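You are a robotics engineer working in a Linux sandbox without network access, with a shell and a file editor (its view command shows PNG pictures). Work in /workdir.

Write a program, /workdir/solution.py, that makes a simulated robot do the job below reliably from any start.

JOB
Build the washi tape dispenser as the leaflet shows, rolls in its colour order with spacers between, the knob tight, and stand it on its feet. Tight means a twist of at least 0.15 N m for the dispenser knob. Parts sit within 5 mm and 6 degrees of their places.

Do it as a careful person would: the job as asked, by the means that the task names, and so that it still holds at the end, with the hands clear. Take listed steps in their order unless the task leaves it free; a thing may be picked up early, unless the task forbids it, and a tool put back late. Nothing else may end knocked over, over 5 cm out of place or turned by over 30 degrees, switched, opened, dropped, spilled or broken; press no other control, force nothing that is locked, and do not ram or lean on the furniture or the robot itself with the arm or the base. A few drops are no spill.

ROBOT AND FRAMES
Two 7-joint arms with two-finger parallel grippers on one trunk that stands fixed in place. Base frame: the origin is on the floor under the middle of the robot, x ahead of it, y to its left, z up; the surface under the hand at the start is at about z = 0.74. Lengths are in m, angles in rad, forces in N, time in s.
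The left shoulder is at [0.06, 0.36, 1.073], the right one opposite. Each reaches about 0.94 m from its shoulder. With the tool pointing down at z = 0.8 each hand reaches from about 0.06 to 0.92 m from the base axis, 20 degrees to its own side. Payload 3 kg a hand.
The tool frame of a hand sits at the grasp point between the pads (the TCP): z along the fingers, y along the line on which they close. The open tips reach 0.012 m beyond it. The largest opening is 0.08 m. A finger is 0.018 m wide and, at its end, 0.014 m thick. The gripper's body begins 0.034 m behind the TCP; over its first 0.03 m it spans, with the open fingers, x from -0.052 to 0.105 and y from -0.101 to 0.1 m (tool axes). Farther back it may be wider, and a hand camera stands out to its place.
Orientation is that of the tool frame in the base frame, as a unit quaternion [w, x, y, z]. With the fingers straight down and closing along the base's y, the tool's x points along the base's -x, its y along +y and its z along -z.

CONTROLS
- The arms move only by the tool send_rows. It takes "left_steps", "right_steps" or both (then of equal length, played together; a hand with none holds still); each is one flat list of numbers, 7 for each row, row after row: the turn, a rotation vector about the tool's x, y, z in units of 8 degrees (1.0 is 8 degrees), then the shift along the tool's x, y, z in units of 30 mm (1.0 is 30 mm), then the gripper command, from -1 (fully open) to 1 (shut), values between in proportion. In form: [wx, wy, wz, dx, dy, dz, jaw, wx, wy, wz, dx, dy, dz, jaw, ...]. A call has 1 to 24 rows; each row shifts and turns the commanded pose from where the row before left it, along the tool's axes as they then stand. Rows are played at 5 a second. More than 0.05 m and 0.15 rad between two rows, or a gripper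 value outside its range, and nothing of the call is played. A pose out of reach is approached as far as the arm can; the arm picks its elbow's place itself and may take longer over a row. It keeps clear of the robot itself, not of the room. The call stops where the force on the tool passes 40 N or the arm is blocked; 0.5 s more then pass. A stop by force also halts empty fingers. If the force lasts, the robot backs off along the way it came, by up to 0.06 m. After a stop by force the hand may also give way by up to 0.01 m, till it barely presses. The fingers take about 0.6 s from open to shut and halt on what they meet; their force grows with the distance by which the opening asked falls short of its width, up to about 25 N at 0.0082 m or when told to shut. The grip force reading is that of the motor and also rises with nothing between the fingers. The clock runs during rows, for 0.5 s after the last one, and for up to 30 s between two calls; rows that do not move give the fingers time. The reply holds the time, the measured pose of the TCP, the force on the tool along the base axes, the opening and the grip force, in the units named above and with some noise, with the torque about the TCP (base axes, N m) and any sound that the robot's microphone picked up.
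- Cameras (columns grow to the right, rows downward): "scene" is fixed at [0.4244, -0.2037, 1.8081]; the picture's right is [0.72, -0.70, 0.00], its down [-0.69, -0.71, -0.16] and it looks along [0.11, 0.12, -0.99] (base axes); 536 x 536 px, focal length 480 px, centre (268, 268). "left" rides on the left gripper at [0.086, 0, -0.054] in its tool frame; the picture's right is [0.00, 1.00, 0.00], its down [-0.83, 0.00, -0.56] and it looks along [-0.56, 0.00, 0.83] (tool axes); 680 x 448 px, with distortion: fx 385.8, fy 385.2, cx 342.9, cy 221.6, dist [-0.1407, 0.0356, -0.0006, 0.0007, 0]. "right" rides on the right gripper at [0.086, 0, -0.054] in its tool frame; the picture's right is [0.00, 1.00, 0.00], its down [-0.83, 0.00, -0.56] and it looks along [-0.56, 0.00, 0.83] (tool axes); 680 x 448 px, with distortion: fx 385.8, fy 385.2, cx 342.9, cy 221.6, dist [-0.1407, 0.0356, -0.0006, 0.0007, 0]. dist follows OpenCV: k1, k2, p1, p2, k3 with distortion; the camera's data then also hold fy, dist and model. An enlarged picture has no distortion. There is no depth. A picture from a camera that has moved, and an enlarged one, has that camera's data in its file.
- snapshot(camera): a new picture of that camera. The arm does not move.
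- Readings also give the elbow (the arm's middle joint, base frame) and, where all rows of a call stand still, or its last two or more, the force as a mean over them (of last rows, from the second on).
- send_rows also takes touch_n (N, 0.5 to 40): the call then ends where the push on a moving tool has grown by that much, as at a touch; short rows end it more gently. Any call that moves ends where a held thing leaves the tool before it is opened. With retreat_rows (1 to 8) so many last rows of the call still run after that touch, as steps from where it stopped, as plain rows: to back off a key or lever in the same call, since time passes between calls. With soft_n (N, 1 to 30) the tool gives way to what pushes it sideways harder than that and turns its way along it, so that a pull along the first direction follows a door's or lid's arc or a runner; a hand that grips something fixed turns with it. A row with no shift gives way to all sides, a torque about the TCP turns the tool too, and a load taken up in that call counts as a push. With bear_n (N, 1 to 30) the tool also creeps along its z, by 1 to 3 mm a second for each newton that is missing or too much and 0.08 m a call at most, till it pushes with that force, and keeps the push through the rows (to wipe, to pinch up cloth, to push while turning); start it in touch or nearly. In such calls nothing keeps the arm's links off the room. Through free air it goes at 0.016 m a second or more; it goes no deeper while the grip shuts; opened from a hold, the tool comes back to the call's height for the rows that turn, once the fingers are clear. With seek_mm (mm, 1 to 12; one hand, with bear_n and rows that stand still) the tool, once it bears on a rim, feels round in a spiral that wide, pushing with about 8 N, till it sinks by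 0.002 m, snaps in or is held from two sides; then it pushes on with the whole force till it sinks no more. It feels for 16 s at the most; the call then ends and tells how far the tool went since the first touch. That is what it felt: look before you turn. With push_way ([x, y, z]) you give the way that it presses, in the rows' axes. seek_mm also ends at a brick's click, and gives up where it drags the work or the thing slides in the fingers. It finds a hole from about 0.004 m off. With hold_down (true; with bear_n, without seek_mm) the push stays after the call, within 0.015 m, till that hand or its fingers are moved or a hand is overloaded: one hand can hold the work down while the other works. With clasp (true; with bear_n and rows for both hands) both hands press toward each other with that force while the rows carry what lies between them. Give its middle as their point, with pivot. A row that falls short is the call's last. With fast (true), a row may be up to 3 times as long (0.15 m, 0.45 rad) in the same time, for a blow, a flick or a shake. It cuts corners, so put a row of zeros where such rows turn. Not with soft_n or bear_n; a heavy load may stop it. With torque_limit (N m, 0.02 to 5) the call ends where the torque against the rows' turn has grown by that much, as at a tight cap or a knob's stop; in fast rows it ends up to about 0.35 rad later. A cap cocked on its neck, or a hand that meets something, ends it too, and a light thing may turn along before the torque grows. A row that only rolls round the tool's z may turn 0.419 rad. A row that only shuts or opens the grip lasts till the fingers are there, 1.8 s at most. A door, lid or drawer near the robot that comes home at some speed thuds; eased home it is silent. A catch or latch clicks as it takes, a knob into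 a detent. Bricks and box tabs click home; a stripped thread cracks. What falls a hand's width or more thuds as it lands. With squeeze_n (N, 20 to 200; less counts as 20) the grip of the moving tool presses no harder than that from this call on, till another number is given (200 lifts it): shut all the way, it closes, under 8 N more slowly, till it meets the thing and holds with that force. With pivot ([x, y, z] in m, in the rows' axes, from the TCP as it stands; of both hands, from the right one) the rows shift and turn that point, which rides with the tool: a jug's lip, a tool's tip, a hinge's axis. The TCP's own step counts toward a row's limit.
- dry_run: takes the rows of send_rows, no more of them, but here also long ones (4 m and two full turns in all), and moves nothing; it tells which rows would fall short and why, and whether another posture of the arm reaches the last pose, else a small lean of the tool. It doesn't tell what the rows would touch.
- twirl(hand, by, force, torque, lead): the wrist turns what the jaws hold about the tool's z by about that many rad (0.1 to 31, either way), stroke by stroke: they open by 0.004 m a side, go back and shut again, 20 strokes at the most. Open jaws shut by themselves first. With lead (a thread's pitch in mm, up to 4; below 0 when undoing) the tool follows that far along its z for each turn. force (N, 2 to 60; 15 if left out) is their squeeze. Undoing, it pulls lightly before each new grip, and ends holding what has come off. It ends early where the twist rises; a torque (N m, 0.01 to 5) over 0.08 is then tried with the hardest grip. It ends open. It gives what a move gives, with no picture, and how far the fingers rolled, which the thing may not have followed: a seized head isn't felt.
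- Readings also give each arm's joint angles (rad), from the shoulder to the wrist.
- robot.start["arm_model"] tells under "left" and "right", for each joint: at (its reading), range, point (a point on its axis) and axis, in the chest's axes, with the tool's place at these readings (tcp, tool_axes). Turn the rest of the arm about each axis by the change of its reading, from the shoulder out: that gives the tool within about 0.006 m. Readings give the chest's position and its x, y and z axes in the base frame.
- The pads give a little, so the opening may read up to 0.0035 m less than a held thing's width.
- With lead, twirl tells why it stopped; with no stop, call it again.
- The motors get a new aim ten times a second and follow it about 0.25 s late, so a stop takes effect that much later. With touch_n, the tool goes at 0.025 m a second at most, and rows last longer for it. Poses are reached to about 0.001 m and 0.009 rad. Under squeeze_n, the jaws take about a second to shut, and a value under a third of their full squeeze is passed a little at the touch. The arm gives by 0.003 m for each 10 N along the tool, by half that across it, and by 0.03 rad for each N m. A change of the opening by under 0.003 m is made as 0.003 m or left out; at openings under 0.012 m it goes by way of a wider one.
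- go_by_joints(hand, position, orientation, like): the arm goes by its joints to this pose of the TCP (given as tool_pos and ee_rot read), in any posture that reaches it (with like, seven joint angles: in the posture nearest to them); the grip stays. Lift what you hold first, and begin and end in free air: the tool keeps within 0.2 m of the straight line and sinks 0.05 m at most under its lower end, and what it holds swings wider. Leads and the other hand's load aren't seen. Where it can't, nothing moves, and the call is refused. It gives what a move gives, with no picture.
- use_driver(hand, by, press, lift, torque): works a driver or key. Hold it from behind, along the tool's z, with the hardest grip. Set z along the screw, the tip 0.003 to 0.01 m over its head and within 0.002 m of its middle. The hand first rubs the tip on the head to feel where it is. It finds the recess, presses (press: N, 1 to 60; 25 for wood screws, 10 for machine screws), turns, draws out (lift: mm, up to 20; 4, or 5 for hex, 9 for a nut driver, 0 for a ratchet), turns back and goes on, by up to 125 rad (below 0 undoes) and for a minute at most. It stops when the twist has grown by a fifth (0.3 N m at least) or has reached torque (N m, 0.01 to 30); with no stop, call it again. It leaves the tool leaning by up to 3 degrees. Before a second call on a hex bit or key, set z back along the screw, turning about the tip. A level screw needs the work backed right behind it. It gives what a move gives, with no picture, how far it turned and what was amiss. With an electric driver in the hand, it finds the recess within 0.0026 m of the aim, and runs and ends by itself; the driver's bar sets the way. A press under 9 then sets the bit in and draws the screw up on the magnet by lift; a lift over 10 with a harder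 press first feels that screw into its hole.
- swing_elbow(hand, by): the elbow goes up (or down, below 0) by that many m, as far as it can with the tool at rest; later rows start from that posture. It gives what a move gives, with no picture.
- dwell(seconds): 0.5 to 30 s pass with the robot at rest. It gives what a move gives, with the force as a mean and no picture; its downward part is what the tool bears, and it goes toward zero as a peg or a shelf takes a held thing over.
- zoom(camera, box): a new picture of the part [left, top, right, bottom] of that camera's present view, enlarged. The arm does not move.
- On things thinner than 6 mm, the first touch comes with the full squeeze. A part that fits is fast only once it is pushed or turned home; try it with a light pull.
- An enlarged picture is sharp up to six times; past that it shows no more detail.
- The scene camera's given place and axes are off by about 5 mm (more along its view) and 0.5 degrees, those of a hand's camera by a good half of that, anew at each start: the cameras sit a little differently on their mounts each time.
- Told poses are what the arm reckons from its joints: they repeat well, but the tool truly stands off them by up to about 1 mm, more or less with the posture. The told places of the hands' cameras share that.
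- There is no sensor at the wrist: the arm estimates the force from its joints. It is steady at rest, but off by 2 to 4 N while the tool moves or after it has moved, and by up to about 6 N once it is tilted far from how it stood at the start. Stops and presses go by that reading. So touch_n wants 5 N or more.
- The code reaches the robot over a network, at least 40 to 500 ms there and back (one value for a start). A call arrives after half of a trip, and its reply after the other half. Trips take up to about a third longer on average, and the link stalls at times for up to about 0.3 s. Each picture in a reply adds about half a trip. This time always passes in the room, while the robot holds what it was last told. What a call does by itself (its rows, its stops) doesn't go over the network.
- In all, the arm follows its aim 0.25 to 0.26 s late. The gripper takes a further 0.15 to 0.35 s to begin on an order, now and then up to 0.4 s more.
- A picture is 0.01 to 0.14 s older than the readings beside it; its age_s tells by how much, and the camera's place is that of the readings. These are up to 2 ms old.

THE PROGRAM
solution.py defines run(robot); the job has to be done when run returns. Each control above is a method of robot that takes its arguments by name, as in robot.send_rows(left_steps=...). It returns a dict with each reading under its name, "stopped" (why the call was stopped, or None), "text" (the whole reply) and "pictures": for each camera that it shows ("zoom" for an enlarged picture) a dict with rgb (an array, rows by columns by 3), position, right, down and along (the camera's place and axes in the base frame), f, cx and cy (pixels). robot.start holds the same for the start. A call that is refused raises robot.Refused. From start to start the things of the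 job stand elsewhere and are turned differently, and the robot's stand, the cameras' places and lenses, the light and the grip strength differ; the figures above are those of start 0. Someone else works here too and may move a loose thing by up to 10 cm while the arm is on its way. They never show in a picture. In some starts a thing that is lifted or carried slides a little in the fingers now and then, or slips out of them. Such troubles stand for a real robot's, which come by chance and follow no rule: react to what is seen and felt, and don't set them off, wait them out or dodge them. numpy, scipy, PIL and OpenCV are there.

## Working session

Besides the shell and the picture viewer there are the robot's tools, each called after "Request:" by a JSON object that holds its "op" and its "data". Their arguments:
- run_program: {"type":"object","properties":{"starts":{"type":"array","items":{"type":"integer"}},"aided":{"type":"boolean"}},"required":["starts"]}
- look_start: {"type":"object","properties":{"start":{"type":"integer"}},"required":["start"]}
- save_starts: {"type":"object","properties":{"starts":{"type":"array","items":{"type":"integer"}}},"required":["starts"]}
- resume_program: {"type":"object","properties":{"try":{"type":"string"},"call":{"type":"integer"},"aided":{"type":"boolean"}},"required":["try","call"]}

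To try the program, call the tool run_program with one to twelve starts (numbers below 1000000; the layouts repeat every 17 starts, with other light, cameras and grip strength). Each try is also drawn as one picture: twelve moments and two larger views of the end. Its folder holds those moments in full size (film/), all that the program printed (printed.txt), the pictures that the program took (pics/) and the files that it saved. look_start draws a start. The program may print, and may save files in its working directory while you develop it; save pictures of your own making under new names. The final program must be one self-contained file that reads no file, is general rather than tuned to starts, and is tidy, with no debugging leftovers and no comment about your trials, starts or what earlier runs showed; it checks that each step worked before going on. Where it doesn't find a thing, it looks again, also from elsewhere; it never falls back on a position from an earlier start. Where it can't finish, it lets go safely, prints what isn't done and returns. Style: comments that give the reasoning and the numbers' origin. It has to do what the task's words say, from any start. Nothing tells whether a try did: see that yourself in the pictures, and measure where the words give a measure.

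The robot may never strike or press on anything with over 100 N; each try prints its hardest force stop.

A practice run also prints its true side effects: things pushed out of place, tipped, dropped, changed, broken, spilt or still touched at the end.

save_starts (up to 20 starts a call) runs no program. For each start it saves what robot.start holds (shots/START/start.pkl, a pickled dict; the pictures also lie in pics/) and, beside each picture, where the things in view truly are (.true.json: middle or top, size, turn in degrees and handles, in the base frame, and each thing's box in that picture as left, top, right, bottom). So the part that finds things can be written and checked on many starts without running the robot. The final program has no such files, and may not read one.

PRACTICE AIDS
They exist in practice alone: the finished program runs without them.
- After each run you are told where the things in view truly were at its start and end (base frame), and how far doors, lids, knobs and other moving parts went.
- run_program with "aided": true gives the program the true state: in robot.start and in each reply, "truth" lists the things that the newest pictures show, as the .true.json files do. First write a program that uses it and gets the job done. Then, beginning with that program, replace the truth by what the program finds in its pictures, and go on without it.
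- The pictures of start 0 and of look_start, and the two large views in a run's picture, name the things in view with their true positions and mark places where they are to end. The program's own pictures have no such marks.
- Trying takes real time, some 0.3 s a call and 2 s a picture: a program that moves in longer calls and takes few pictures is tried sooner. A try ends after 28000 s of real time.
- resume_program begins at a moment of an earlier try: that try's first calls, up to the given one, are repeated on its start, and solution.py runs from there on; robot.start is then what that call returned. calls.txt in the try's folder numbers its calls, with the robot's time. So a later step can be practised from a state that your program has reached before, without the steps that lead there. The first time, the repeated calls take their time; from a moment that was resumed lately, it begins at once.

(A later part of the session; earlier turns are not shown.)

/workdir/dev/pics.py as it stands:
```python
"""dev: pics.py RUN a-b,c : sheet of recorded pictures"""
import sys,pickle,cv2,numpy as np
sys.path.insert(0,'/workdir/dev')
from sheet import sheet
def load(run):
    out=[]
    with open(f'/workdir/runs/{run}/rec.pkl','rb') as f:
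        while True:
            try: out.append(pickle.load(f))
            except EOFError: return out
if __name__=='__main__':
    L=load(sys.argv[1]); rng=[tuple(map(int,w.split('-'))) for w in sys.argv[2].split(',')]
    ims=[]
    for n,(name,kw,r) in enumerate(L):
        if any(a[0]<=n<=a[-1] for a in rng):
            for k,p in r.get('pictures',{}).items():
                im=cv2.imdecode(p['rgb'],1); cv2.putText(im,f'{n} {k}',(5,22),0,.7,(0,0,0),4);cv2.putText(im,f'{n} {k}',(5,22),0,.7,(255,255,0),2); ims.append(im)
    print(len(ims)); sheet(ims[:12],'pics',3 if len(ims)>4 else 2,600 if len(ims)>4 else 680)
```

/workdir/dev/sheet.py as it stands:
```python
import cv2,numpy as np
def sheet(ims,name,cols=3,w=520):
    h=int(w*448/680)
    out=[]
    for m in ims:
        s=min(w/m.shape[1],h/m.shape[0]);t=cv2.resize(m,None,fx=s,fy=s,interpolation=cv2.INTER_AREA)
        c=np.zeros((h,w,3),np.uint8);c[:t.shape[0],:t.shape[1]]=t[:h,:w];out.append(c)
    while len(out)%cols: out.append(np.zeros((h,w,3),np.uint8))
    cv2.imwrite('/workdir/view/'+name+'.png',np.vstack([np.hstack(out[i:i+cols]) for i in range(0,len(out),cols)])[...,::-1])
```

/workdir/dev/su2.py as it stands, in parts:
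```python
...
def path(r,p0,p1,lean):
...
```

Request:
{"op": "run_program", "data": {"starts": [1,2,4,6], "aided": true}}

```text
start 1: the program ran to its end; ended at 179 s after 114 calls; force stops 0; side effects: none; picture: runs/013_start1/film.png
truly, at the start (base frame, m): dispenser axle middle [0.556, 0.09, 0.808], turned 51.0 degrees; pink washi roll middle [0.586, 0.367, 0.751], turned -85.0 degrees; spacer disc middle [0.529, -0.088, 0.753], turned -96.0 degrees; orange washi roll middle [0.499, 0.44, 0.751], turned -85.0 degrees; spacer disc middle [0.521, -0.167, 0.753], turned -96.0 degrees; yellow washi roll middle [0.593, 0.288, 0.751], turned -85.0 degrees; spacer disc middle [0.513, -0.247, 0.753], turned -96.0 degrees; green washi roll middle [0.514, 0.28, 0.751], turned -85.0 degrees; spacer disc middle [0.609, -0.096, 0.753], turned -96.0 degrees; blue washi roll middle [0.579, 0.447, 0.751], turned -85.0 degrees; spacer disc middle [0.601, -0.175, 0.753], turned -96.0 degrees; purple washi roll middle [0.506, 0.36, 0.751], turned -85.0 degrees; tape rail middle [0.663, 0.425, 0.809], turned -85.0 degrees; dispenser side middle [0.683, -0.179, 0.756], turned 174.0 degrees; dispenser knob middle [0.672, 0.33, 0.753], turned -85.0 degrees; grey tape tray middle [0.588, 0.368, 0.757], turned -85.0 degrees
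truly, at the end (base frame, m): dispenser axle middle [0.581, 0.094, 0.808], turned -85.0 degrees; spacer disc middle [0.529, -0.088, 0.753], turned -96.0 degrees; spacer disc middle [0.521, -0.167, 0.753], turned -96.0 degrees; spacer disc middle [0.513, -0.247, 0.753], turned -96.0 degrees; spacer disc middle [0.609, -0.096, 0.753], turned -96.0 degrees; spacer disc middle [0.601, -0.175, 0.753], turned -96.0 degrees; tape rail middle [0.453, 0.083, 0.747], turned -97.0 degrees; dispenser side middle [0.683, -0.179, 0.756], turned 174.0 degrees; dispenser knob middle [0.672, 0.33, 0.753], turned -85.0 degrees; grey tape tray middle [0.588, 0.368, 0.757], turned -85.0 degrees; green spacer tray middle [0.603, -0.176, 0.746], turned -96.0 degrees
[0 t=0] wall 11:57:44
[64 t=113] fit the rail: the part is not in its seat
[114 t=178] Stopped: the rail was not found. Not done: fit the rail; fit the side; fit the knob; tighten the knob; stand the dispenser on its feet.
[114 t=178] end wall 12:02:54

start 2: the program ran to its end; ended at 1145 s after 521 calls; force stops 0; side effects: none; picture: runs/013_start2/film.png
truly, at the start (base frame, m): dispenser axle middle [0.572, -0.013, 0.808], turned 11.0 degrees; pink washi roll middle [0.606, 0.262, 0.751], turned -85.0 degrees; spacer disc middle [0.536, -0.197, 0.753], turned -88.0 degrees; orange washi roll middle [0.52, 0.335, 0.751], turned -85.0 degrees; spacer disc middle [0.539, -0.277, 0.753], turned -88.0 degrees; yellow washi roll middle [0.613, 0.182, 0.751], turned -85.0 degrees; spacer disc middle [0.542, -0.357, 0.753], turned -88.0 degrees; green washi roll middle [0.534, 0.176, 0.751], turned -85.0 degrees; spacer disc middle [0.616, -0.195, 0.753], turned -88.0 degrees; blue washi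 roll middle [0.6, 0.342, 0.751], turned -85.0 degrees; spacer disc middle [0.619, -0.275, 0.753], turned -88.0 degrees; purple washi roll middle [0.527, 0.255, 0.751], turned -85.0 degrees; tape rail middle [0.684, 0.319, 0.809], turned -85.0 degrees; dispenser side middle [0.701, -0.267, 0.756], turned -178.0 degrees; dispenser knob middle [0.692, 0.224, 0.753], turned -85.0 degrees; green spacer tray middle [0.621, -0.275, 0.746], turned -88.0 degrees
truly, at the end (base frame, m): dispenser axle middle [0.612, 0.0, 0.808], turned 161.0 degrees; pink washi roll middle [0.606, 0.262, 0.751], turned -85.0 degrees; spacer disc middle [0.536, -0.197, 0.753], turned -88.0 degrees; orange washi roll middle [0.52, 0.335, 0.751], turned -85.0 degrees; spacer disc middle [0.539, -0.277, 0.753], turned -88.0 degrees; yellow washi roll middle [0.613, 0.182, 0.751], turned -85.0 degrees; spacer disc middle [0.542, -0.357, 0.753], turned -88.0 degrees; green washi roll middle [0.534, 0.175, 0.751], turned -85.0 degrees; spacer disc middle [0.616, -0.195, 0.753], turned -88.0 degrees; blue washi roll middle [0.6, 0.342, 0.751], turned -85.0 degrees; spacer disc middle [0.619, -0.275, 0.753], turned -88.0 degrees; purple washi roll middle [0.527, 0.255, 0.751], turned -85.0 degrees; tape rail middle [0.617, 0.032, 0.802], turned -180.0 degrees; dispenser side middle [0.612, 0.0, 0.861], turned 160.0 degrees; dispenser knob middle [0.61, -0.013, 0.874], turned 140.0 degrees; grey tape tray middle [0.608, 0.262, 0.757], turned -85.0 degrees
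[0 t=0] wall 11:57:44
[199 t=397] tighten the knob: the knob does not come tight
[206 t=414] tighten the knob: the axle has moved
[300 t=626] tighten the knob: the knob does not come tight
[307 t=644] tighten the knob: the axle has moved
[407 t=875] tighten the knob: the knob does not come tight
[414 t=890] tighten the knob: the axle has moved
[513 t=1115] tighten the knob: the knob does not come tight
[520 t=1132] tighten the knob: the axle has moved
[520 t=1132] Stopped: the axle has moved. Not done: tighten the knob; stand the dispenser on its feet.
[521 t=1145] end wall 12:38:34

start 4: the program ran to its end; ended at 396 s after 222 calls; force stops 0; side effects: none; picture: runs/013_start4/film.png
truly, at the start (base frame, m): dispenser axle middle [0.747, 0.001, 0.808], turned -6.0 degrees; pink washi roll middle [0.709, 0.261, 0.751], turned -108.0 degrees; spacer disc middle [0.634, -0.18, 0.753], turned -91.0 degrees; orange washi roll middle [0.657, 0.362, 0.751], turned -108.0 degrees; spacer disc middle [0.633, -0.26, 0.753], turned -91.0 degrees; yellow washi roll middle [0.684, 0.185, 0.751], turned -108.0 degrees; spacer disc middle [0.632, -0.34, 0.753], turned -91.0 degrees; green washi roll middle [0.608, 0.21, 0.751], turned -108.0 degrees; spacer disc middle [0.714, -0.181, 0.753], turned -91.0 degrees; blue washi roll middle [0.733, 0.337, 0.751], turned -108.0 degrees; spacer disc middle [0.713, -0.261, 0.753], turned -91.0 degrees; purple washi roll middle [0.632, 0.286, 0.751], turned -108.0 degrees; tape rail middle [0.802, 0.284, 0.809], turned -108.0 degrees; dispenser side middle [0.795, -0.257, 0.756], turned 179.0 degrees; dispenser knob middle [0.773, 0.193, 0.753], turned -108.0 degrees; grey tape tray middle [0.71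, 0.261, 0.757], turned -108.0 degrees
truly, at the end (base frame, m): dispenser axle middle [0.672, 0.008, 0.768], turned -59.0 degrees; pink washi roll middle [0.709, 0.261, 0.751], turned -108.0 degrees; spacer disc middle [0.634, -0.18, 0.753], turned -91.0 degrees; orange washi roll middle [0.657, 0.362, 0.751], turned -108.0 degrees; spacer disc middle [0.633, -0.26, 0.753], turned -91.0 degrees; yellow washi roll middle [0.684, 0.185, 0.751], turned -108.0 degrees; spacer disc middle [0.632, -0.34, 0.753], turned -91.0 degrees; green washi roll middle [0.608, 0.21, 0.751], turned -108.0 degrees; spacer disc middle [0.714, -0.181, 0.753], turned -91.0 degrees; blue washi roll middle [0.733, 0.337, 0.751], turned -108.0 degrees; spacer disc middle [0.713, -0.261, 0.753], turned -91.0 degrees; purple washi roll middle [0.632, 0.286, 0.751], turned -108.0 degrees; tape rail middle [0.661, 0.038, 0.762], turned -63.0 degrees; dispenser side middle [0.626, -0.018, 0.768], turned 118.0 degrees; dispenser knob middle [0.621, -0.036, 0.771], turned 120.0 degrees; green spacer tray middle [0.715, -0.261, 0.746], turned -91.0 degrees
[0 t=0] wall 11:57:45
[222 t=396] end wall 12:11:40

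start 6: the program ran to its end; ended at 1222 s after 640 calls; force stops 0; side effects: none; picture: runs/013_start6/film.png
truly, at the start (base frame, m): dispenser axle middle [0.612, -0.158, 0.808], turned 50.0 degrees; pink washi roll middle [0.6, 0.15, 0.751], turned -91.0 degrees; spacer disc middle [0.524, -0.291, 0.753], turned -89.0 degrees; orange washi roll middle [0.522, 0.232, 0.751], turned -91.0 degrees; spacer disc middle [0.526, -0.371, 0.753], turned -89.0 degrees; yellow washi roll middle [0.598, 0.07, 0.751], turned -91.0 degrees; spacer disc middle [0.528, -0.451, 0.753], turned -89.0 degrees; green washi roll middle [0.518, 0.072, 0.751], turned -91.0 degrees; spacer disc middle [0.604, -0.289, 0.753], turned -89.0 degrees; blue washi roll middle [0.602, 0.23, 0.751], turned -91.0 degrees; spacer disc middle [0.606, -0.369, 0.753], turned -89.0 degrees; purple washi roll middle [0.52, 0.152, 0.751], turned -91.0 degrees; tape rail middle [0.683, 0.198, 0.809], turned -91.0 degrees; dispenser side middle [0.688, -0.363, 0.756], turned -179.0 degrees; dispenser knob middle [0.681, 0.103, 0.753], turned -91.0 degrees; grey tape tray middle [0.602, 0.15, 0.757], turned -91.0 degrees
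truly, at the end (base frame, m): dispenser axle middle [0.598, -0.1, 0.769], turned -69.0 degrees; pink washi roll middle [0.6, 0.15, 0.751], turned -91.0 degrees; spacer disc middle [0.524, -0.291, 0.753], turned -89.0 degrees; orange washi roll middle [0.521, 0.232, 0.751], turned -91.0 degrees; spacer disc middle [0.526, -0.371, 0.753], turned -89.0 degrees; yellow washi roll middle [0.598, 0.07, 0.751], turned -91.0 degrees; spacer disc middle [0.528, -0.451, 0.753], turned -89.0 degrees; green washi roll middle [0.518, 0.072, 0.751], turned -91.0 degrees; spacer disc middle [0.604, -0.289, 0.753], turned -89.0 degrees; blue washi roll middle [0.601, 0.23, 0.751], turned -91.0 degrees; spacer disc middle [0.606, -0.369, 0.753], turned -89.0 degrees; purple washi roll middle [0.52, 0.152, 0.751], turned -91.0 degrees; tape rail middle [0.593, -0.069, 0.762], turned -72.0 degrees; dispenser side middle [0.549, -0.118, 0.768], turned 108.0 degrees; dispenser knob middle [0.54, -0.134, 0.771], turned 109.0 degrees; grey tape tray middle [0.602, 0.15, 0.757], turned -91.0 degrees
[0 t=0] wall 11:57:44
[94 t=147] fit the knob: the part cannot be made out in the fingers
[201 t=340] tighten the knob: the knob does not come tight
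[291 t=520] tighten the knob: the knob does not come tight
[386 t=703] tighten the knob: the knob does not come tight
[392 t=716] tighten the knob: the axle has moved
[481 t=903] tighten the knob: the knob does not come tight
[576 t=1090] tighten the knob: the knob does not come tight
[582 t=1108] tighten the knob: the axle has moved
[640 t=1222] end wall 12:43:34
```

```bash
cd /workdir; grep -v "fit find" runs/013_start4/log.txt | cut -c1-200 | head -150
```

```text
wall 11:57:45
[13 t=24 w=44] calibrate left n=36 res 0.122 rise -1.58 mount [ 85.35   3.84 -52.98] [-9.7 -4.3  5.6]
[26 t=45 w=81] calibrate right n=29 res 0.089 rise 0.48 mount [ 88.64  -2.42 -50.29] [-2.4  3.9  0.8]
[26 t=45 w=81] survey site [ 0.6805 -0.002   0.74  ] front 0.557 trays ['[702.6 256.2 740. ] yaw -17.5 tilt 0.0', '[ 718.4 -260.2  740. ] yaw -1.0 tilt 0.0'] missing []
      fit see_axle q=0.96 c=0.98 moved [-0.5  0.8 -0.7]
[31 t=55 w=97] see_axle True [746.4  14.8 740. ] yaw 83.5 tilt 0.0 true dispenser axle d=[-0.   1.1  0. ] yaw -6.0 tilt 0
[34 t=62 w=106] close left True 0.0286 F 1.0
      fit see_axle q=0.91 c=0.96 moved [ 1.   1.6 -0.6]
[39 t=71 w=123] see_axle True [681.1   0.1 740. ] yaw -3.3 tilt 0.0 true dispenser axle d=[ 0.5  0.8 -0. ] yaw -95.0 tilt 0
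[39 t=71 w=124] plan_grasp rail [797.5 282.  746.9] yaw 0.0 tilt 0.0 heading -6 (0, 0.029)
      fit fetch q=0.93 c=0.95 moved [ 4.7  2.5 -1.3]
[44 t=79 w=137] close left True 0.0125 F 1.1
      fit measure_held q=0.76 c=1.00 moved [ 1.6  0.6 -3.2]
[46 t=83 w=149] measure_held [-2.3  0.7  3.1] axis [-0.5  0.3] true tape rail d=[ 1.7  1.8 -6.1] yaw -95.0 tilt 0
      fit see_axle q=0.94 c=1.00 moved [-0.3  0.2 -0.4]
[46 t=83 w=149] see_axle True [680.7   0.3 740. ] yaw -5.6 tilt 0.0 true dispenser axle d=[ 0.1  1.5 -0. ] yaw -95.0 tilt 0
      fit measure_held q=0.93 c=0.91 moved [-1.4 -0.   2.7]
[49 t=90 w=165] measure_held [-0.7  0.8  0.4] axis [-0.2  0.3] true tape rail d=[ 0.6  1.  -2.7] yaw -95.0 tilt 0
      fit close_up q=0.94 c=1.00 moved [-0.5 -0.7 -0.3]
[50 t=90 w=167] close_up [680.3  -0.4 739.7] yaw -5.2 tilt 0.0
      fit measure_held q=0.87 c=0.91 moved [ 0.  0. -0.]
[52 t=92 w=171] measure_held [-0.7  0.8  0.4] axis [-0.3  0.2] true tape rail d=[ 0.3  1.2 -3.1] yaw -95.0 tilt 0
[56 t=96 w=179] correct err [-0.42  0.72  0.35]
[57 t=98 w=182] lower left 0.6 F -0.1
      fit is_seated q=0.97 c=0.87 moved [0.3 1.  1.7]
[60 t=101 w=188] is_seated rail True ======
[61 t=104 w=191] plan_grasp side [ 799.2 -268.4  754.2] yaw -90.9 tilt 0.0 heading -91 (0, 0.07200000000000001)
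      fit fetch q=0.60 c=0.89 moved [-1.   2.4  0.5]
[63 t=108 w=199] plan_grasp side [ 797.3 -270.   751.1] yaw -91.0 tilt 0.0 heading -91 (0, 0.07200000000000001)
      fit fetch q=0.94 c=1.00 moved [-0.4  0.2  0.2]
[68 t=117 w=211] close right True 0.0551 F 0.0
      fit measure_held q=0.74 c=1.00 moved [ 0.5 -0.2 -0.1]
      fit measure_held q=0.74 c=1.00 moved [ 0.4 -0.2 -0.1]
[70 t=122 w=221] measure_held [-0.4 -0.3  0. ] axis [-0.6 -0.9] true dispenser side d=[ 3.5 -0.8 -0.5] yaw -95.0 tilt 0
      fit see_axle q=0.96 c=0.88 moved [ 0.1 -0.9  0. ]
[70 t=122 w=221] see_axle True [680.4  -1.3 740. ] yaw -6.0 tilt 0.0 true dispenser axle d=[0.8 0.  0. ] yaw -95.0 tilt 0
      fit close_up q=0.79 c=0.94 moved [-0.   0.6 -0.2]
[71 t=122 w=224] close_up [680.3  -0.7 739.8] yaw -6.0 tilt 0.0
      fit close_up q=0.98 c=0.83 moved [-0.4  0.8  0. ]
[72 t=122 w=226] close_up [635.5  -3.6 741. ] yaw -6.0 tilt 0.2
      fit measure_held q=0.78 c=1.00 moved [ 0.1 -0.1 -0.1]
[74 t=125 w=231] measure_held [-0.3 -0.2  0.1] axis [ 0.4 -0.4] true dispenser side d=[ 3.  -0.1 -1.5] yaw -95.0 tilt 1
[78 t=129 w=237] correct err [ 0.08 -0.01 -0.26]
[79 t=132 w=244] lower left 0.3 F 0.3
      fit is_seated q=0.94 c=1.00 moved [ 0.1  0.4 -1.9]
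[82 t=135 w=249] is_seated side True ======
[83 t=138 w=252] plan_grasp knob [767.9 191.8 743.1] yaw 0.0 tilt 0.0 heading -13 (0, 0.046)
      fit fetch q=0.99 c=1.00 moved [ 4.7  2.5 -0.5]
[88 t=146 w=264] close left True 0.0294 F -0.8
      fit measure_held q=0.93 c=1.00 moved [ 0.7  0.5 -0.8]
[90 t=150 w=275] measure_held [-0.5  0.7  0.4] axis [-0.1 -0. ] true dispenser knob d=[ 0.7  0.8 -1.9] yaw -125.0 tilt 0
      fit see_axle q=0.96 c=0.87 moved [ 0.   1.4 -1. ]
[90 t=150 w=275] see_axle True [680.4   0.2 740. ] yaw -7.0 tilt 0.0 true dispenser axle d=[ 0.8  1.7 -0. ] yaw -95.0 tilt 0
      fit close_up q=0.91 c=1.00 moved [-0.5 -0.1 -0.1]
[91 t=150 w=277] close_up [679.9   0.1 739.9] yaw -7.0 tilt 0.0
      fit measure_held q=0.78 c=1.00 moved [-0.2  0.2  0.2]
[93 t=152 w=282] measure_held [-0.2  0.8  0.2] axis [-0.1  0.4] true dispenser knob d=[ 0.4  0.9 -2.2] yaw -125.0 tilt 0
[95 t=154 w=286] correct err [ 0.26  0.02 -0.68]
[96 t=156 w=290] lower left 0.9 F 0.9
      fit is_seated q=0.93 c=0.97 moved [-1.  -0.1 -1.5]
[99 t=159 w=296] is_seated knob True ======
      fit see_axle q=0.95 c=0.85 moved [-0.8  0.5 -0.5]
[101 t=160 w=300] see_axle True [679.6   0.6 740. ] yaw -6.6 tilt 0.0 true dispenser axle d=[-0.   2.1  0. ] yaw -95.0 tilt 0
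[105 t=167 w=309] close left True 0.0291 F 0.1
[109 t=174 w=327] stroke (14, 0.41, 13, 0.22) False q7 -2.911
[111 t=178 w=334] close left True 0.0291 F -0.2
[115 t=184 w=350] stroke (14, 0.41, 13, 0.22) False q7 -2.913
[117 t=189 w=358] close left True 0.0286 F 1.3
[121 t=196 w=377] stroke (14, 0.41, 13, 0.22) False q7 -2.906
[123 t=200 w=386] close left True 0.0291 F -0.1
[127 t=207 w=405] stroke (14, 0.41, 13, 0.22) False q7 -2.901
[129 t=212 w=413] close left True 0.0289 F -0.1
[133 t=219 w=434] stroke (14, 0.41, 13, 0.22) False q7 -2.908
[135 t=224 w=441] close left True 0.0291 F 0.3
[139 t=230 w=461] stroke (14, 0.41, 13, 0.22) False q7 -2.894
[141 t=235 w=469] close left True 0.0291 F 0.2
[145 t=243 w=495] stroke (14, 0.41, 13, 0.22) False q7 -2.896
[147 t=248 w=503] close left True 0.0286 F 0.1
[151 t=254 w=525] stroke (14, 0.41, 13, 0.22) False q7 -2.899
[153 t=259 w=533] close left True 0.0291 F 1.6
[157 t=266 w=552] stroke (14, 0.41, 13, 0.22) False q7 -2.901
[159 t=270 w=560] close left True 0.0286 F 0.3
[163 t=277 w=579] stroke (14, 0.41, 13, 0.22) False q7 -2.89
[165 t=281 w=586] close left True 0.0291 F 0.4
   ! 167 ['stopped in row 4 (left hand): the torque grew by the amount asked; the commanded pose is now the measured one']
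[168 t=286 w=598] stroke (14, 0.41, 13, 0.22) True q7 0.271
[170 t=288 w=602] close left True 0.0291 F 0.1
[174 t=295 w=622] stroke (24, 0.05, 10, 0.3) False q7 -0.192
[176 t=298 w=629] close left True 0.0291 F 0.8
[180 t=307 w=654] stroke (14, 0.41, 13, 0.22) False q7 -2.869
[182 t=312 w=662] close left True 0.0289 F -0.3
   ! 184 ['stopped in row 5 (left hand): the torque grew by the amount asked; the commanded pose is now the measured one']
[185 t=317 w=675] stroke (14, 0.41, 13, 0.22) True q7 -0.387
[187 t=319 w=680] close left True 0.0289 F 1.3
   ! 189 ['stopped in row 10 (left hand): the torque grew by the amount asked; the commanded pose is now the measured one']
[190 t=326 w=702] stroke (24, 0.05, 10, 0.3) True q7 -0.799
[192 t=329 w=708] close left True 0.0286 F 0.8
[196 t=334 w=723] stroke (24, 0.05, 6, None) False q7 -1.073
      fit see_axle q=0.94 c=0.96 moved [-0.9  0.2 -1.1]
[201 t=346 w=744] see_axle True [678.5  -0.  740. ] yaw 124.2 tilt 0.0 true dispenser axle d=[-0.8  1.7  0. ] yaw 36.0 tilt 0
[204 t=352 w=752] close left True 0.0291 F -0.1
      fit see_axle q=0.96 c=0.89 moved [ 1.3  1.5 -0.9]
[209 t=362 w=776] see_axle True [681.   -0.5 740. ] yaw -5.2 tilt 0.0 true dispenser axle d=[0.4 1.6 0. ] yaw -94.0 tilt 0
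      fit see_axle q=0.97 c=0.90 moved [-0.5  0.1 -1.2]
[211 t=364 w=781] see_axle True [680.5  -0.4 740. ] yaw -5.3 tilt 0.0 true dispenser axle d=[-0.2  1.8  0. ] yaw -94.0 tilt 0
[214 t=373 w=794] close left True 0.0289 F 3.1
      fit is_standing q=0.96 c=0.97 moved [ 0.5  0.5 -0. ]
[221 t=392 w=831] is_standing True
end wall 12:11:40
```

View /workdir/runs/013_start4/film.png

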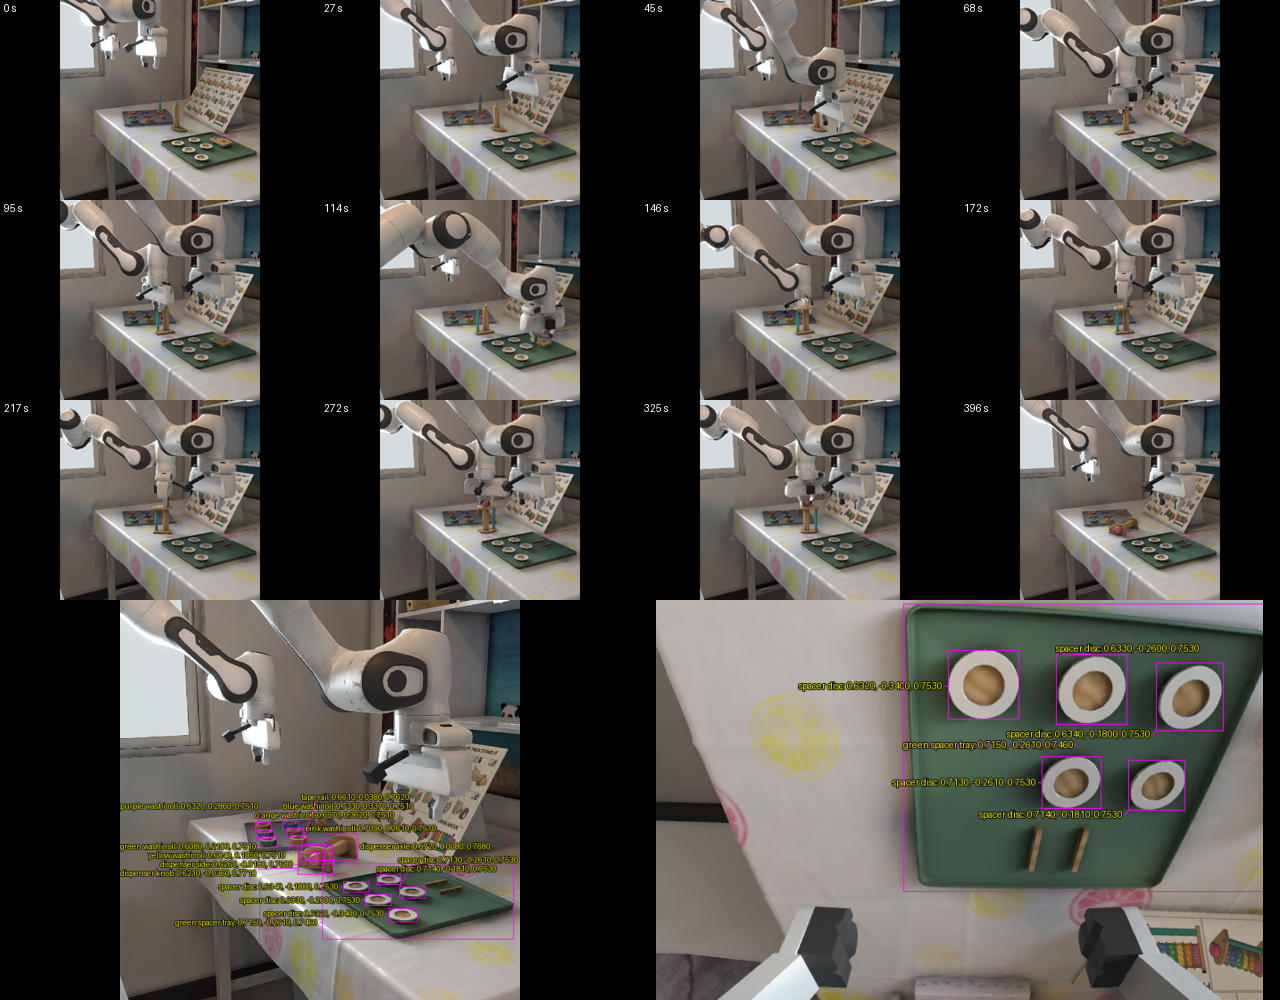

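```bash
cd /workdir && cat > dev/trace.py <<'E'
"""dev: trace.py RUN a-b side : per call summary"""
import sys,numpy as np
sys.path.insert(0,'/workdir/dev')
from pics import load
np.set_printoptions(precision=3,suppress=True,linewidth=200)
L=load(sys.argv[1]);a,b=map(int,sys.argv[2].split('-'));s=sys.argv[3] if len(sys.argv)>3 else 'left'
want=sys.argv[4].split(',') if len(sys.argv)>4 else ['axle','knob']
for n,(name,kw,r) in enumerate(L):
    if a<=n<=b:
        st=np.array(kw.get(s+'_steps',[])).reshape(-1,7)
        d=f"{len(st)}r sh{(st[:,3:6].sum(0)*30).round(1)} t{(st[:,:3].sum(0)*8).round(0)} j{st[-1,6]:.2f}" if len(st) else ''
        o={k:v for k,v in kw.items() if 'steps' not in k and k!='box'}
        tr=' '.join(f"{t['name'].split()[-1]}{(np.array(t['centre'])*1e3).round(1)}y{t['yaw']}t{t['tilt']}" for t in r.get('truth') or [] if any(w in t['name'] for w in want)) if name!='send_rows' else ''
        print(n,f"{r['clock']:.0f}",name[:4],d,o or '','p',(np.array(r[s+'_tool_pos'])*1e3).round(1),'F',r[s+'_ft_force'],'M',r[s+'_moment'],'op',r[s+'_opening'],r[s+'_finger_force'],'STOP' if r.get('stopped') else '',tr)
E
python dev/trace.py 013_start2 98-200 left | cut -c1-260
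```

```text
98 186 send 6r sh[ 0. -0.  8.] t[0. 0. 0.] j1.00 {'touch_n': 10.0} p [607.4  -5.6 888.7] F [-1.7, 0.1, 7.9] M [0.07, 0.1, -0.11] op 0.0288 21.2  
99 188 send 1r sh[0. 0. 0.] t[0. 0. 0.] j-0.10  p [607.3  -5.7 888.7] F [-0.4, -1.1, 1.8] M [0.05, -0.02, -0.1] op 0.0437 0.0  
100 190 send 7r sh[ 18.   -6.1 -49.7] t[  0.   0. -26.] j-0.10  p [587.3  -3.4 935.4] F [0.4, -0.4, 1.8] M [0.11, -0.02, -0.12] op 0.0437 0.1  Traceback (most recent call last):
  File "/workdir/dev/trace.py", line 14, in <module>
    print(n,f"{r['clock']:.0f}",name[:4],d,o or '','p',(np.array(r[s+'_tool_pos'])*1e3).round(1),'F',r[s+'_ft_force'],'M',r[s+'_moment'],'op',r[s+'_opening'],r[s+'_finger_force'],'STOP' if r.get('stopped') else '',tr)
               ~^^^^^^^^^
KeyError: 'clock'
```

```bash
cd /workdir && python dev/trace.py 013_start4 160-215 left | cut -c1-260
```

```text
160 272 send 2r sh[-0.  -0.   6.3] t[0. 0. 0.] j1.00  p [680.    0.4 883.8] F [-2.9, 1.4, 9.8] M [0.28, 0.24, 0.13] op 0.0286 36.9  
161 274 send 11r sh[0. 0. 0.] t[  0.   0. 258.] j1.00 {'torque_limit': 0.22} p [680.6  -0.  883.3] F [1.4, 2.0, 8.8] M [0.0, 0.12, 0.05] op 0.0286 36.8  
162 275 send 1r sh[-0.   0.  -6.3] t[0. 0. 0.] j1.00  p [679.5   0.6 883.4] F [0.6, -0.2, 1.3] M [0.15, 0.16, -0.01] op 0.0286 36.4  
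163 277 send 1r sh[0. 0. 0.] t[0. 0. 0.] j-0.05  p [679.6   0.3 884.5] F [0.6, -0.9, 0.9] M [0.2, 0.19, -0.04] op 0.0416 0.0  
164 280 send 12r sh[0. 0. 0.] t[   0.   -0. -258.] j-0.05  p [679.9   0.4 884.2] F [0.1, -0.6, 0.1] M [0.19, 0.18, -0.02] op 0.0416 0.1  
165 281 send 1r sh[0. 0. 0.] t[0. 0. 0.] j1.00 {'squeeze_n': 200} p [679.9   0.4 884.1] F [-0.1, 0.3, 0.4] M [0.06, 0.15, -0.01] op 0.0291 37.0  
166 282 send 2r sh[-0.  -0.   6.3] t[0. 0. 0.] j1.00  p [680.3   0.5 884.4] F [-2.6, 1.9, 10.6] M [0.2, 0.34, -0.01] op 0.0291 36.2  
167 284 send 11r sh[0. 0. 0.] t[  0.   0. 258.] j1.00 {'torque_limit': 0.22} p [680.2  -1.  884.4] F [-0.5, 0.2, 0.8] M [0.14, 0.12, 0.11] op 0.0291 36.6 STOP 
168 286 send 1r sh[0. 0. 0.] t[0. 0. 0.] j-0.05  p [680.4  -0.6 884.1] F [0.6, -0.2, 1.7] M [0.12, 0.19, 0.08] op 0.0421 0.0  
169 286 send 1r sh[1.2 1.3 0.3] t[-0.  0.  0.] j-0.05  p [679.8   1.  884.1] F [0.2, -0.6, 0.8] M [0.22, 0.11, 0.06] op 0.0421 0.2  
170 288 send 1r sh[0. 0. 0.] t[0. 0. 0.] j1.00 {'squeeze_n': 200} p [679.8   0.9 884. ] F [0.3, -1.1, 0.1] M [0.24, 0.14, 0.05] op 0.0291 36.5  
171 289 send 3r sh[-0.   0.  10.8] t[0. 0. 0.] j1.00  p [680.6  -0.2 884. ] F [-4.0, 2.2, 18.7] M [0.16, 0.15, 0.04] op 0.0291 37.1  
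172 293 send 10r sh[0. 0. 0.] t[ 0.  0. 29.] j1.00 {'torque_limit': 0.3} p [681.3  -0.8 883.9] F [3.4, -0.1, 16.0] M [0.13, 0.47, 0.2] op 0.0291 36.9  
173 294 send 1r sh[  0.   -0.  -10.8] t[0. 0. 0.] j1.00  p [680.    1.2 884. ] F [1.7, 0.0, 1.8] M [0.14, 0.2, 0.07] op 0.0291 36.8  
174 295 send 1r sh[0. 0. 0.] t[0. 0. 0.] j-0.05  p [679.9   1.2 883.9] F [1.6, 0.1, 1.4] M [0.13, 0.27, 0.08] op 0.0421 0.0  
175 297 send 6r sh[-0. -0. -0.] t[  -0.   -0. -117.] j-0.05  p [680.1   1.5 883.6] F [1.0, -0.2, 1.8] M [0.0, 0.18, -0.02] op 0.0421 0.1  
176 298 send 1r sh[0. 0. 0.] t[0. 0. 0.] j1.00 {'squeeze_n': 200} p [680.1   0.9 883.8] F [0.4, -0.7, 0.8] M [0.1, 0.24, 0.04] op 0.0291 36.9  
177 300 send 2r sh[-0.   0.   6.3] t[0. 0. 0.] j1.00  p [680.2   0.9 883.8] F [-0.8, 0.3, 10.1] M [0.17, 0.37, 0.01] op 0.0291 37.1  
178 305 send 12r sh[0. 0. 0.] t[  0.   0. 282.] j1.00 {'torque_limit': 0.22} p [680.8  -0.2 883.2] F [0.3, 1.6, 10.5] M [-0.07, 0.09, 0.15] op 0.0291 36.6  
179 306 send 1r sh[ 0.  -0.  -6.3] t[0. 0. 0.] j1.00  p [679.6   0.6 883.5] F [-0.1, -0.7, 0.0] M [0.11, 0.13, 0.04] op 0.0291 36.6  
180 307 send 1r sh[0. 0. 0.] t[0. 0. 0.] j-0.05  p [679.6   0.5 883.5] F [-0.1, -0.7, -0.2] M [0.14, 0.16, 0.04] op 0.0421 0.0  
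181 310 send 12r sh[0. 0. 0.] t[  -0.   -0. -258.] j-0.05  p [679.8   0.8 884.3] F [1.6, -0.8, 0.5] M [0.17, 0.29, -0.02] op 0.0421 0.0  
182 312 send 1r sh[0. 0. 0.] t[0. 0. 0.] j1.00 {'squeeze_n': 200} p [679.8   0.7 884.3] F [-0.7, 0.1, -0.3] M [0.05, 0.03, -0.02] op 0.0289 37.4  
183 313 send 2r sh[0.  0.  6.3] t[0. 0. 0.] j1.00  p [680.1   0.6 884.2] F [-2.6, 2.2, 10.8] M [0.09, 0.26, -0.03] op 0.0289 37.1  
184 316 send 11r sh[0. 0. 0.] t[  0.   0. 258.] j1.00 {'torque_limit': 0.22} p [680.1  -0.9 884. ] F [0.1, -0.8, 2.0] M [0.28, 0.32, 0.01] op 0.0289 36.7 STOP 
185 317 send 1r sh[0. 0. 0.] t[0. 0. 0.] j-0.05  p [680.2  -0.7 884. ] F [0.6, -0.5, 0.7] M [0.26, 0.28, 0.01] op 0.0419 0.0  
186 318 send 1r sh[ 1.6  0.2 -0.1] t[ 0.  0. -0.] j-0.05  p [680.2   1.1 883.9] F [0.9, -0.6, 1.2] M [0.28, 0.35, -0.01] op 0.0419 0.0  
187 319 send 1r sh[0. 0. 0.] t[0. 0. 0.] j1.00 {'squeeze_n': 200} p [680.1   1.  883.9] F [0.7, -0.8, 1.3] M [0.31, 0.35, -0.01] op 0.0289 36.8  
188 320 send 3r sh[ 0.   0.  10.8] t[0. 0. 0.] j1.00  p [680.9   0.2 884.1] F [-4.4, -0.6, 21.2] M [0.35, 0.22, -0.02] op 0.0289 36.6  
189 325 send 10r sh[0. 0. 0.] t[ 0.  0. 29.] j1.00 {'torque_limit': 0.3} p [682.2   0.  883.1] F [-1.2, 0.7, 1.4] M [0.04, -0.02, 0.05] op 0.0286 36.1 STOP 
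190 326 send 1r sh[0. 0. 0.] t[0. 0. 0.] j-0.05  p [682.1  -0.2 883.1] F [-1.2, 0.2, 1.0] M [0.03, -0.02, 0.05] op 0.0416 0.0  
191 327 send 1r sh[ 0.6 -2.6 -1. ] t[ 1.  1. -0.] j-0.05  p [679.4   0.3 883.5] F [-0.5, 0.0, 1.6] M [0.02, 0.1, 0.17] op 0.0416 0.0  
192 329 send 1r sh[0. 0. 0.] t[0. 0. 0.] j1.00 {'squeeze_n': 200} p [679.4   0.3 883.5] F [0.4, 0.2, 0.8] M [0.02, 0.17, 0.17] op 0.0286 36.6  
193 330 send 3r sh[ 0.   0.  10.8] t[0. 0. 0.] j1.00  p [681.5   0.1 882.8] F [-1.2, 2.6, 15.5] M [0.03, 0.29, 0.08] op 0.0286 36.9  
194 332 send 6r sh[0. 0. 0.] t[ 0.  0. 17.] j1.00  p [681.6  -1.3 882.7] F [-1.2, -0.3, 16.0] M [0.08, 0.24, 0.22] op 0.0286 37.1  
195 333 send 1r sh[ -0.   -0.  -10.8] t[0. 0. 0.] j1.00  p [679.7   0.2 883.3] F [0.5, -0.5, 0.6] M [0.3, 0.11, 0.13] op 0.0286 36.9  
196 334 send 1r sh[0. 0. 0.] t[0. 0. 0.] j-0.05  p [679.8   0.1 883.4] F [0.6, -0.7, 0.8] M [0.31, 0.16, 0.11] op 0.0416 0.1  
197 338 send 17r sh[  0.   -0.  -57.5] t[   0.    0. -100.] j-0.05  p [680.5   0.6 941.7] F [0.5, -0.3, -0.3] M [0.19, 0.28, 0.11] op 0.0416 0.0  Traceback (most recent call last):
  File "/workdir/dev/trace.py", line 14, in <module>
    print(n,f"{r['clock']:.0f}",name[:4],d,o or '','p',(np.array(r[s+'_tool_pos'])*1e3).round(1),'F',r[s+'_ft_force'],'M',r[s+'_moment'],'op',r[s+'_opening'],r[s+'_finger_force'],'STOP' if r.get('stopped') else '',tr)
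               ~^^^^^^^^^
KeyError: 'clock'
```

```bash
cd /workdir && sed -i "s/r\['clock'\]/r.get('clock',0)/; s/^        print(n,f/        if s+'_tool_pos' not in r: print(n,name,tr); continue\n        print(n,f/" dev/trace.py && grep -v "fit find" runs/013_start1/log.txt | cut -c1-200 | head -60; python dev/trace.py 013_start1 44-66 left rail,axle | cut -c1-260; python dev/pics.py 013_start1 44-70
```

```text
wall 11:57:44
[13 t=24 w=44] calibrate left n=34 res 0.072 rise -0.05 mount [ 87.38   0.03 -51.9 ] [-4.3  0.9 -0.3]
[26 t=46 w=82] calibrate right n=29 res 0.111 rise 0.84 mount [ 87.15  -0.81 -52.43] [-0.7  0.8  5.5]
[26 t=46 w=82] survey site [0.5933 0.0953 0.74  ] front 0.451 trays ['[589.6 365.6 740. ] yaw 5.3 tilt 0.0', '[ 606.9 -174.9  740. ] yaw -5.3 tilt 0.0'] missing []
      fit see_axle q=0.92 c=0.99 moved [-0.6  0.6 -0.6]
[31 t=58 w=103] see_axle True [545.   95.9 740. ] yaw 140.4 tilt 0.0 true dispenser axle d=[-0.1 -0.5  0. ] yaw 51.0 tilt 0
[34 t=66 w=111] close left True 0.0283 F 1.1
      fit see_axle q=0.97 c=0.94 moved [ 0.2 -0.2 -0.7]
[39 t=77 w=135] see_axle True [593.8  96.2 740. ] yaw 4.6 tilt 0.0 true dispenser axle d=[ 0.5 -0.8 -0. ] yaw -85.0 tilt 0
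[39 t=77 w=135] plan_grasp rail [666.  423.3 746.9] yaw 0.0 tilt 0.0 heading 6 (0, 0.029)
      fit fetch q=0.93 c=0.93 moved [-0.6  1.2 -0.5]
[44 t=86 w=148] close left True 0.0126 F 2.7
      fit measure_held q=0.96 c=0.94 moved [-0.1  0.1 -0.9]
[46 t=90 w=159] measure_held [-0.2  0.1  1.1] axis [-0.6  0.1] true tape rail d=[ 1.7 -1.  -2.6] yaw -76.0 tilt 0
      fit see_axle q=0.95 c=1.00 moved [ 0.2 -0.5 -0.4]
[46 t=90 w=159] see_axle True [594.   95.7 740. ] yaw 4.7 tilt 0.0 true dispenser axle d=[ 0.7 -1.4  0. ] yaw -85.0 tilt 0
      fit measure_held q=0.90 c=0.66 moved [-0.5 -0.   0.5]
[49 t=98 w=174] measure_held [0.5 0.2 0.6] axis [-0.3  0.1] true tape rail d=[ 0.7 -0.5 -2. ] yaw -76.0 tilt 1
      fit close_up q=0.99 c=1.00 moved [-0.4  0.3 -0.4]
[50 t=98 w=176] close_up [593.6  95.9 739.6] yaw 5.0 tilt 0.0
      fit measure_held q=0.64 c=0.90 moved [ 0.6  0.2 -2.1]
      fit measure_held q=0.75 c=0.90 moved [ 3.6  0.9 -4.6]
[52 t=99 w=179] measure_held [-4.7  0.1  5.2] axis [-2.1 -0. ] true tape rail d=[ 5.  -0.  -6.1] yaw -76.0 tilt 0
      fit measure_held q=0.73 c=0.86 moved [-0.4 -0.2  0.3]
      fit measure_held q=0.70 c=0.90 moved [ 4.9  0.8 -3.3]
[54 t=101 w=184] measure_held [-12.   -0.6   8.9] axis [-5.2 -0.2] true tape rail d=[10.   2.3 -9.8] yaw -76.0 tilt 2
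      fit measure_held q=0.70 c=0.93 moved [-3.5 -0.8  2.2]
      fit measure_held q=0.70 c=0.93 moved [-3.5 -0.8  2.2]
[56 t=103 w=189] measure_held [-6.8 -0.4  6.3] axis [-2.9 -0.2] true tape rail d=[ 6.6  0.9 -7.3] yaw -76.0 tilt 5
[60 t=108 w=196] correct err [ 0.16  0.57 -0.34]
[61 t=109 w=199] lower left 1.4 F 5.4
      fit is_seated q=0.00 c=0.00 moved [-2.  -2.7 -3.2]
[64 t=113 w=206] is_seated rail False ======
fit the rail: the part is not in its seat
      fit is_seated q=0.00 c=0.00 moved [-2.9 -3.  -6.8]
[66 t=114 w=209] is_seated rail False ======
Stopped: the rail was not found. Not done: fit the rail; fit the side; fit the knob; tighten the knob; stand the dispenser on its feet.
end wall 12:02:54
44 86 send 1r sh[0. 0. 0.] t[0. 0. 0.] j1.00 {'squeeze_n': 20} p [665.5 424.3 854.6] F [-0.2, -0.9, 2.7] M [0.02, -0.01, 0.07] op 0.0126 19.3  
45 90 send 17r sh[ 171.9 -314.3 -151.2] t[-0. -0. -9.] j1.00  p [ 549.8   84.  1005. ] F [0.8, 0.1, -0.3] M [0.0, 0.15, -0.05] op 0.0126 19.2  
46 snapshot axle[581.  94. 808.]y-85.0t0 rail[548.  85. 960.]y-76.0t0
47 97 send 24r sh[  0.6  -0.7 120. ] t[-0. -0. -0.] j1.00 {'touch_n': 10.0} p [550.7  85.3 884.6] F [-0.1, -2.2, 0.8] M [0.17, 0.11, 0.02] op 0.0126 19.4  
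48 98 send 1r sh[ 0. -0.  5.] t[-0. -0. -0.] j1.00 {'touch_n': 10.0} p [550.8  85.4 880.2] F [-0.1, -1.8, 0.6] M [0.15, 0.13, 0.04] op 0.0126 19.5  
49 zoom axle[581.  94. 808.]y-85.0t0 rail[550.  86. 835.]y-76.0t1
50 zoom axle[581.  94. 808.]y-85.0t0 rail[550.  86. 835.]y-76.0t1
51 99 send 1r sh[-0.2  0.  19.9] t[0. 0. 0.] j1.00  p [550.9  84.8 860.6] F [1.2, -0.6, -0.2] M [-0.1, 0.29, 0.0] op 0.0126 19.6  
52 zoom axle[581.  94. 808.]y-85.0t0 rail[549.  86. 815.]y-76.0t0
53 101 send 1r sh[ 5.3  0.1 -4.5] t[ 0. -2. -0.] j1.00  p [546.4  85.  864.1] F [0.3, -0.9, -1.2] M [0.04, -0.03, -0.05] op 0.0126 19.6  
54 zoom axle[581.  94. 808.]y-85.0t0 rail[546.  85. 819.]y-76.0t2
55 103 send 1r sh[ 7.8  0.7 -3. ] t[ 0. -3. -0.] j1.00  p [538.5  83.  866.8] F [0.0, -1.0, -0.2] M [0.09, -0.04, -0.07] op 0.0126 19.7  
56 zoom axle[581.  94. 808.]y-85.0t0 rail[541.  84. 822.]y-76.0t5
57 105 send 1r sh[-5.5 -0.1  2.4] t[ 0.  2. -0.] j1.00  p [544.   84.2 865.5] F [-1.0, -2.1, -0.4] M [0.09, -0.11, 0.02] op 0.0126 19.5  
58 106 send 1r sh[ 0.9 -1.4 -0.1] t[0. 0. 0.] j1.00  p [543.3  83.1 865.1] F [-1.1, -1.4, -0.2] M [0.03, -0.11, -0.01] op 0.0126 19.4  
59 106 send 1r sh[ 0.2 -0.5 -0.4] t[0. 0. 0.] j1.00  p [542.9  82.  866.2] F [-0.2, -1.1, -0.4] M [0.02, -0.01, -0.09] op 0.0126 19.2  
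60 108 send 1r sh[-0.4  0.4  0.7] t[0. 0. 0.] j1.00  p [543.4  83.1 865.2] F [-1.1, -2.6, 0.2] M [0.17, -0.07, -0.03] op 0.0126 19.5  
61 109 send 6r sh[ 0.6  0.  11. ] t[0. 0. 0.] j1.00 {'touch_n': 10.0} p [543.4  82.2 855.6] F [0.8, -1.0, 5.4] M [0.13, 0.28, 0.06] op 0.0126 19.3  
62 111 send 1r sh[0. 0. 0.] t[0. 0. 0.] j0.32  p [543.4  82.2 855.5] F [1.5, -1.3, 1.7] M [0.06, 0.24, 0.06] op 0.0276 0.1  
63 113 send 6r sh[-36.5   5.9 -78.9] t[ 0.  3. 10.] j0.32  p [574.4  96.  934.8] F [-0.6, -2.2, -0.8] M [-0.02, -0.11, -0.06] op 0.0276 0.1  
64 zoom axle[581.  94. 808.]y-85.0t0 rail[453.  83. 747.]y-97.0t90
65 114 send 1r sh[ 0.4 -0.9  0.1] t[-0. -0. -0.] j0.32  p [573.7  95.  934.6] F [-0.2, -1.0, 0.4] M [-0.02, 0.03, -0.11] op 0.0276 0.1  
66 zoom axle[581.  94. 808.]y-85.0t0 rail[453.  83. 747.]y-97.0t90
10
```

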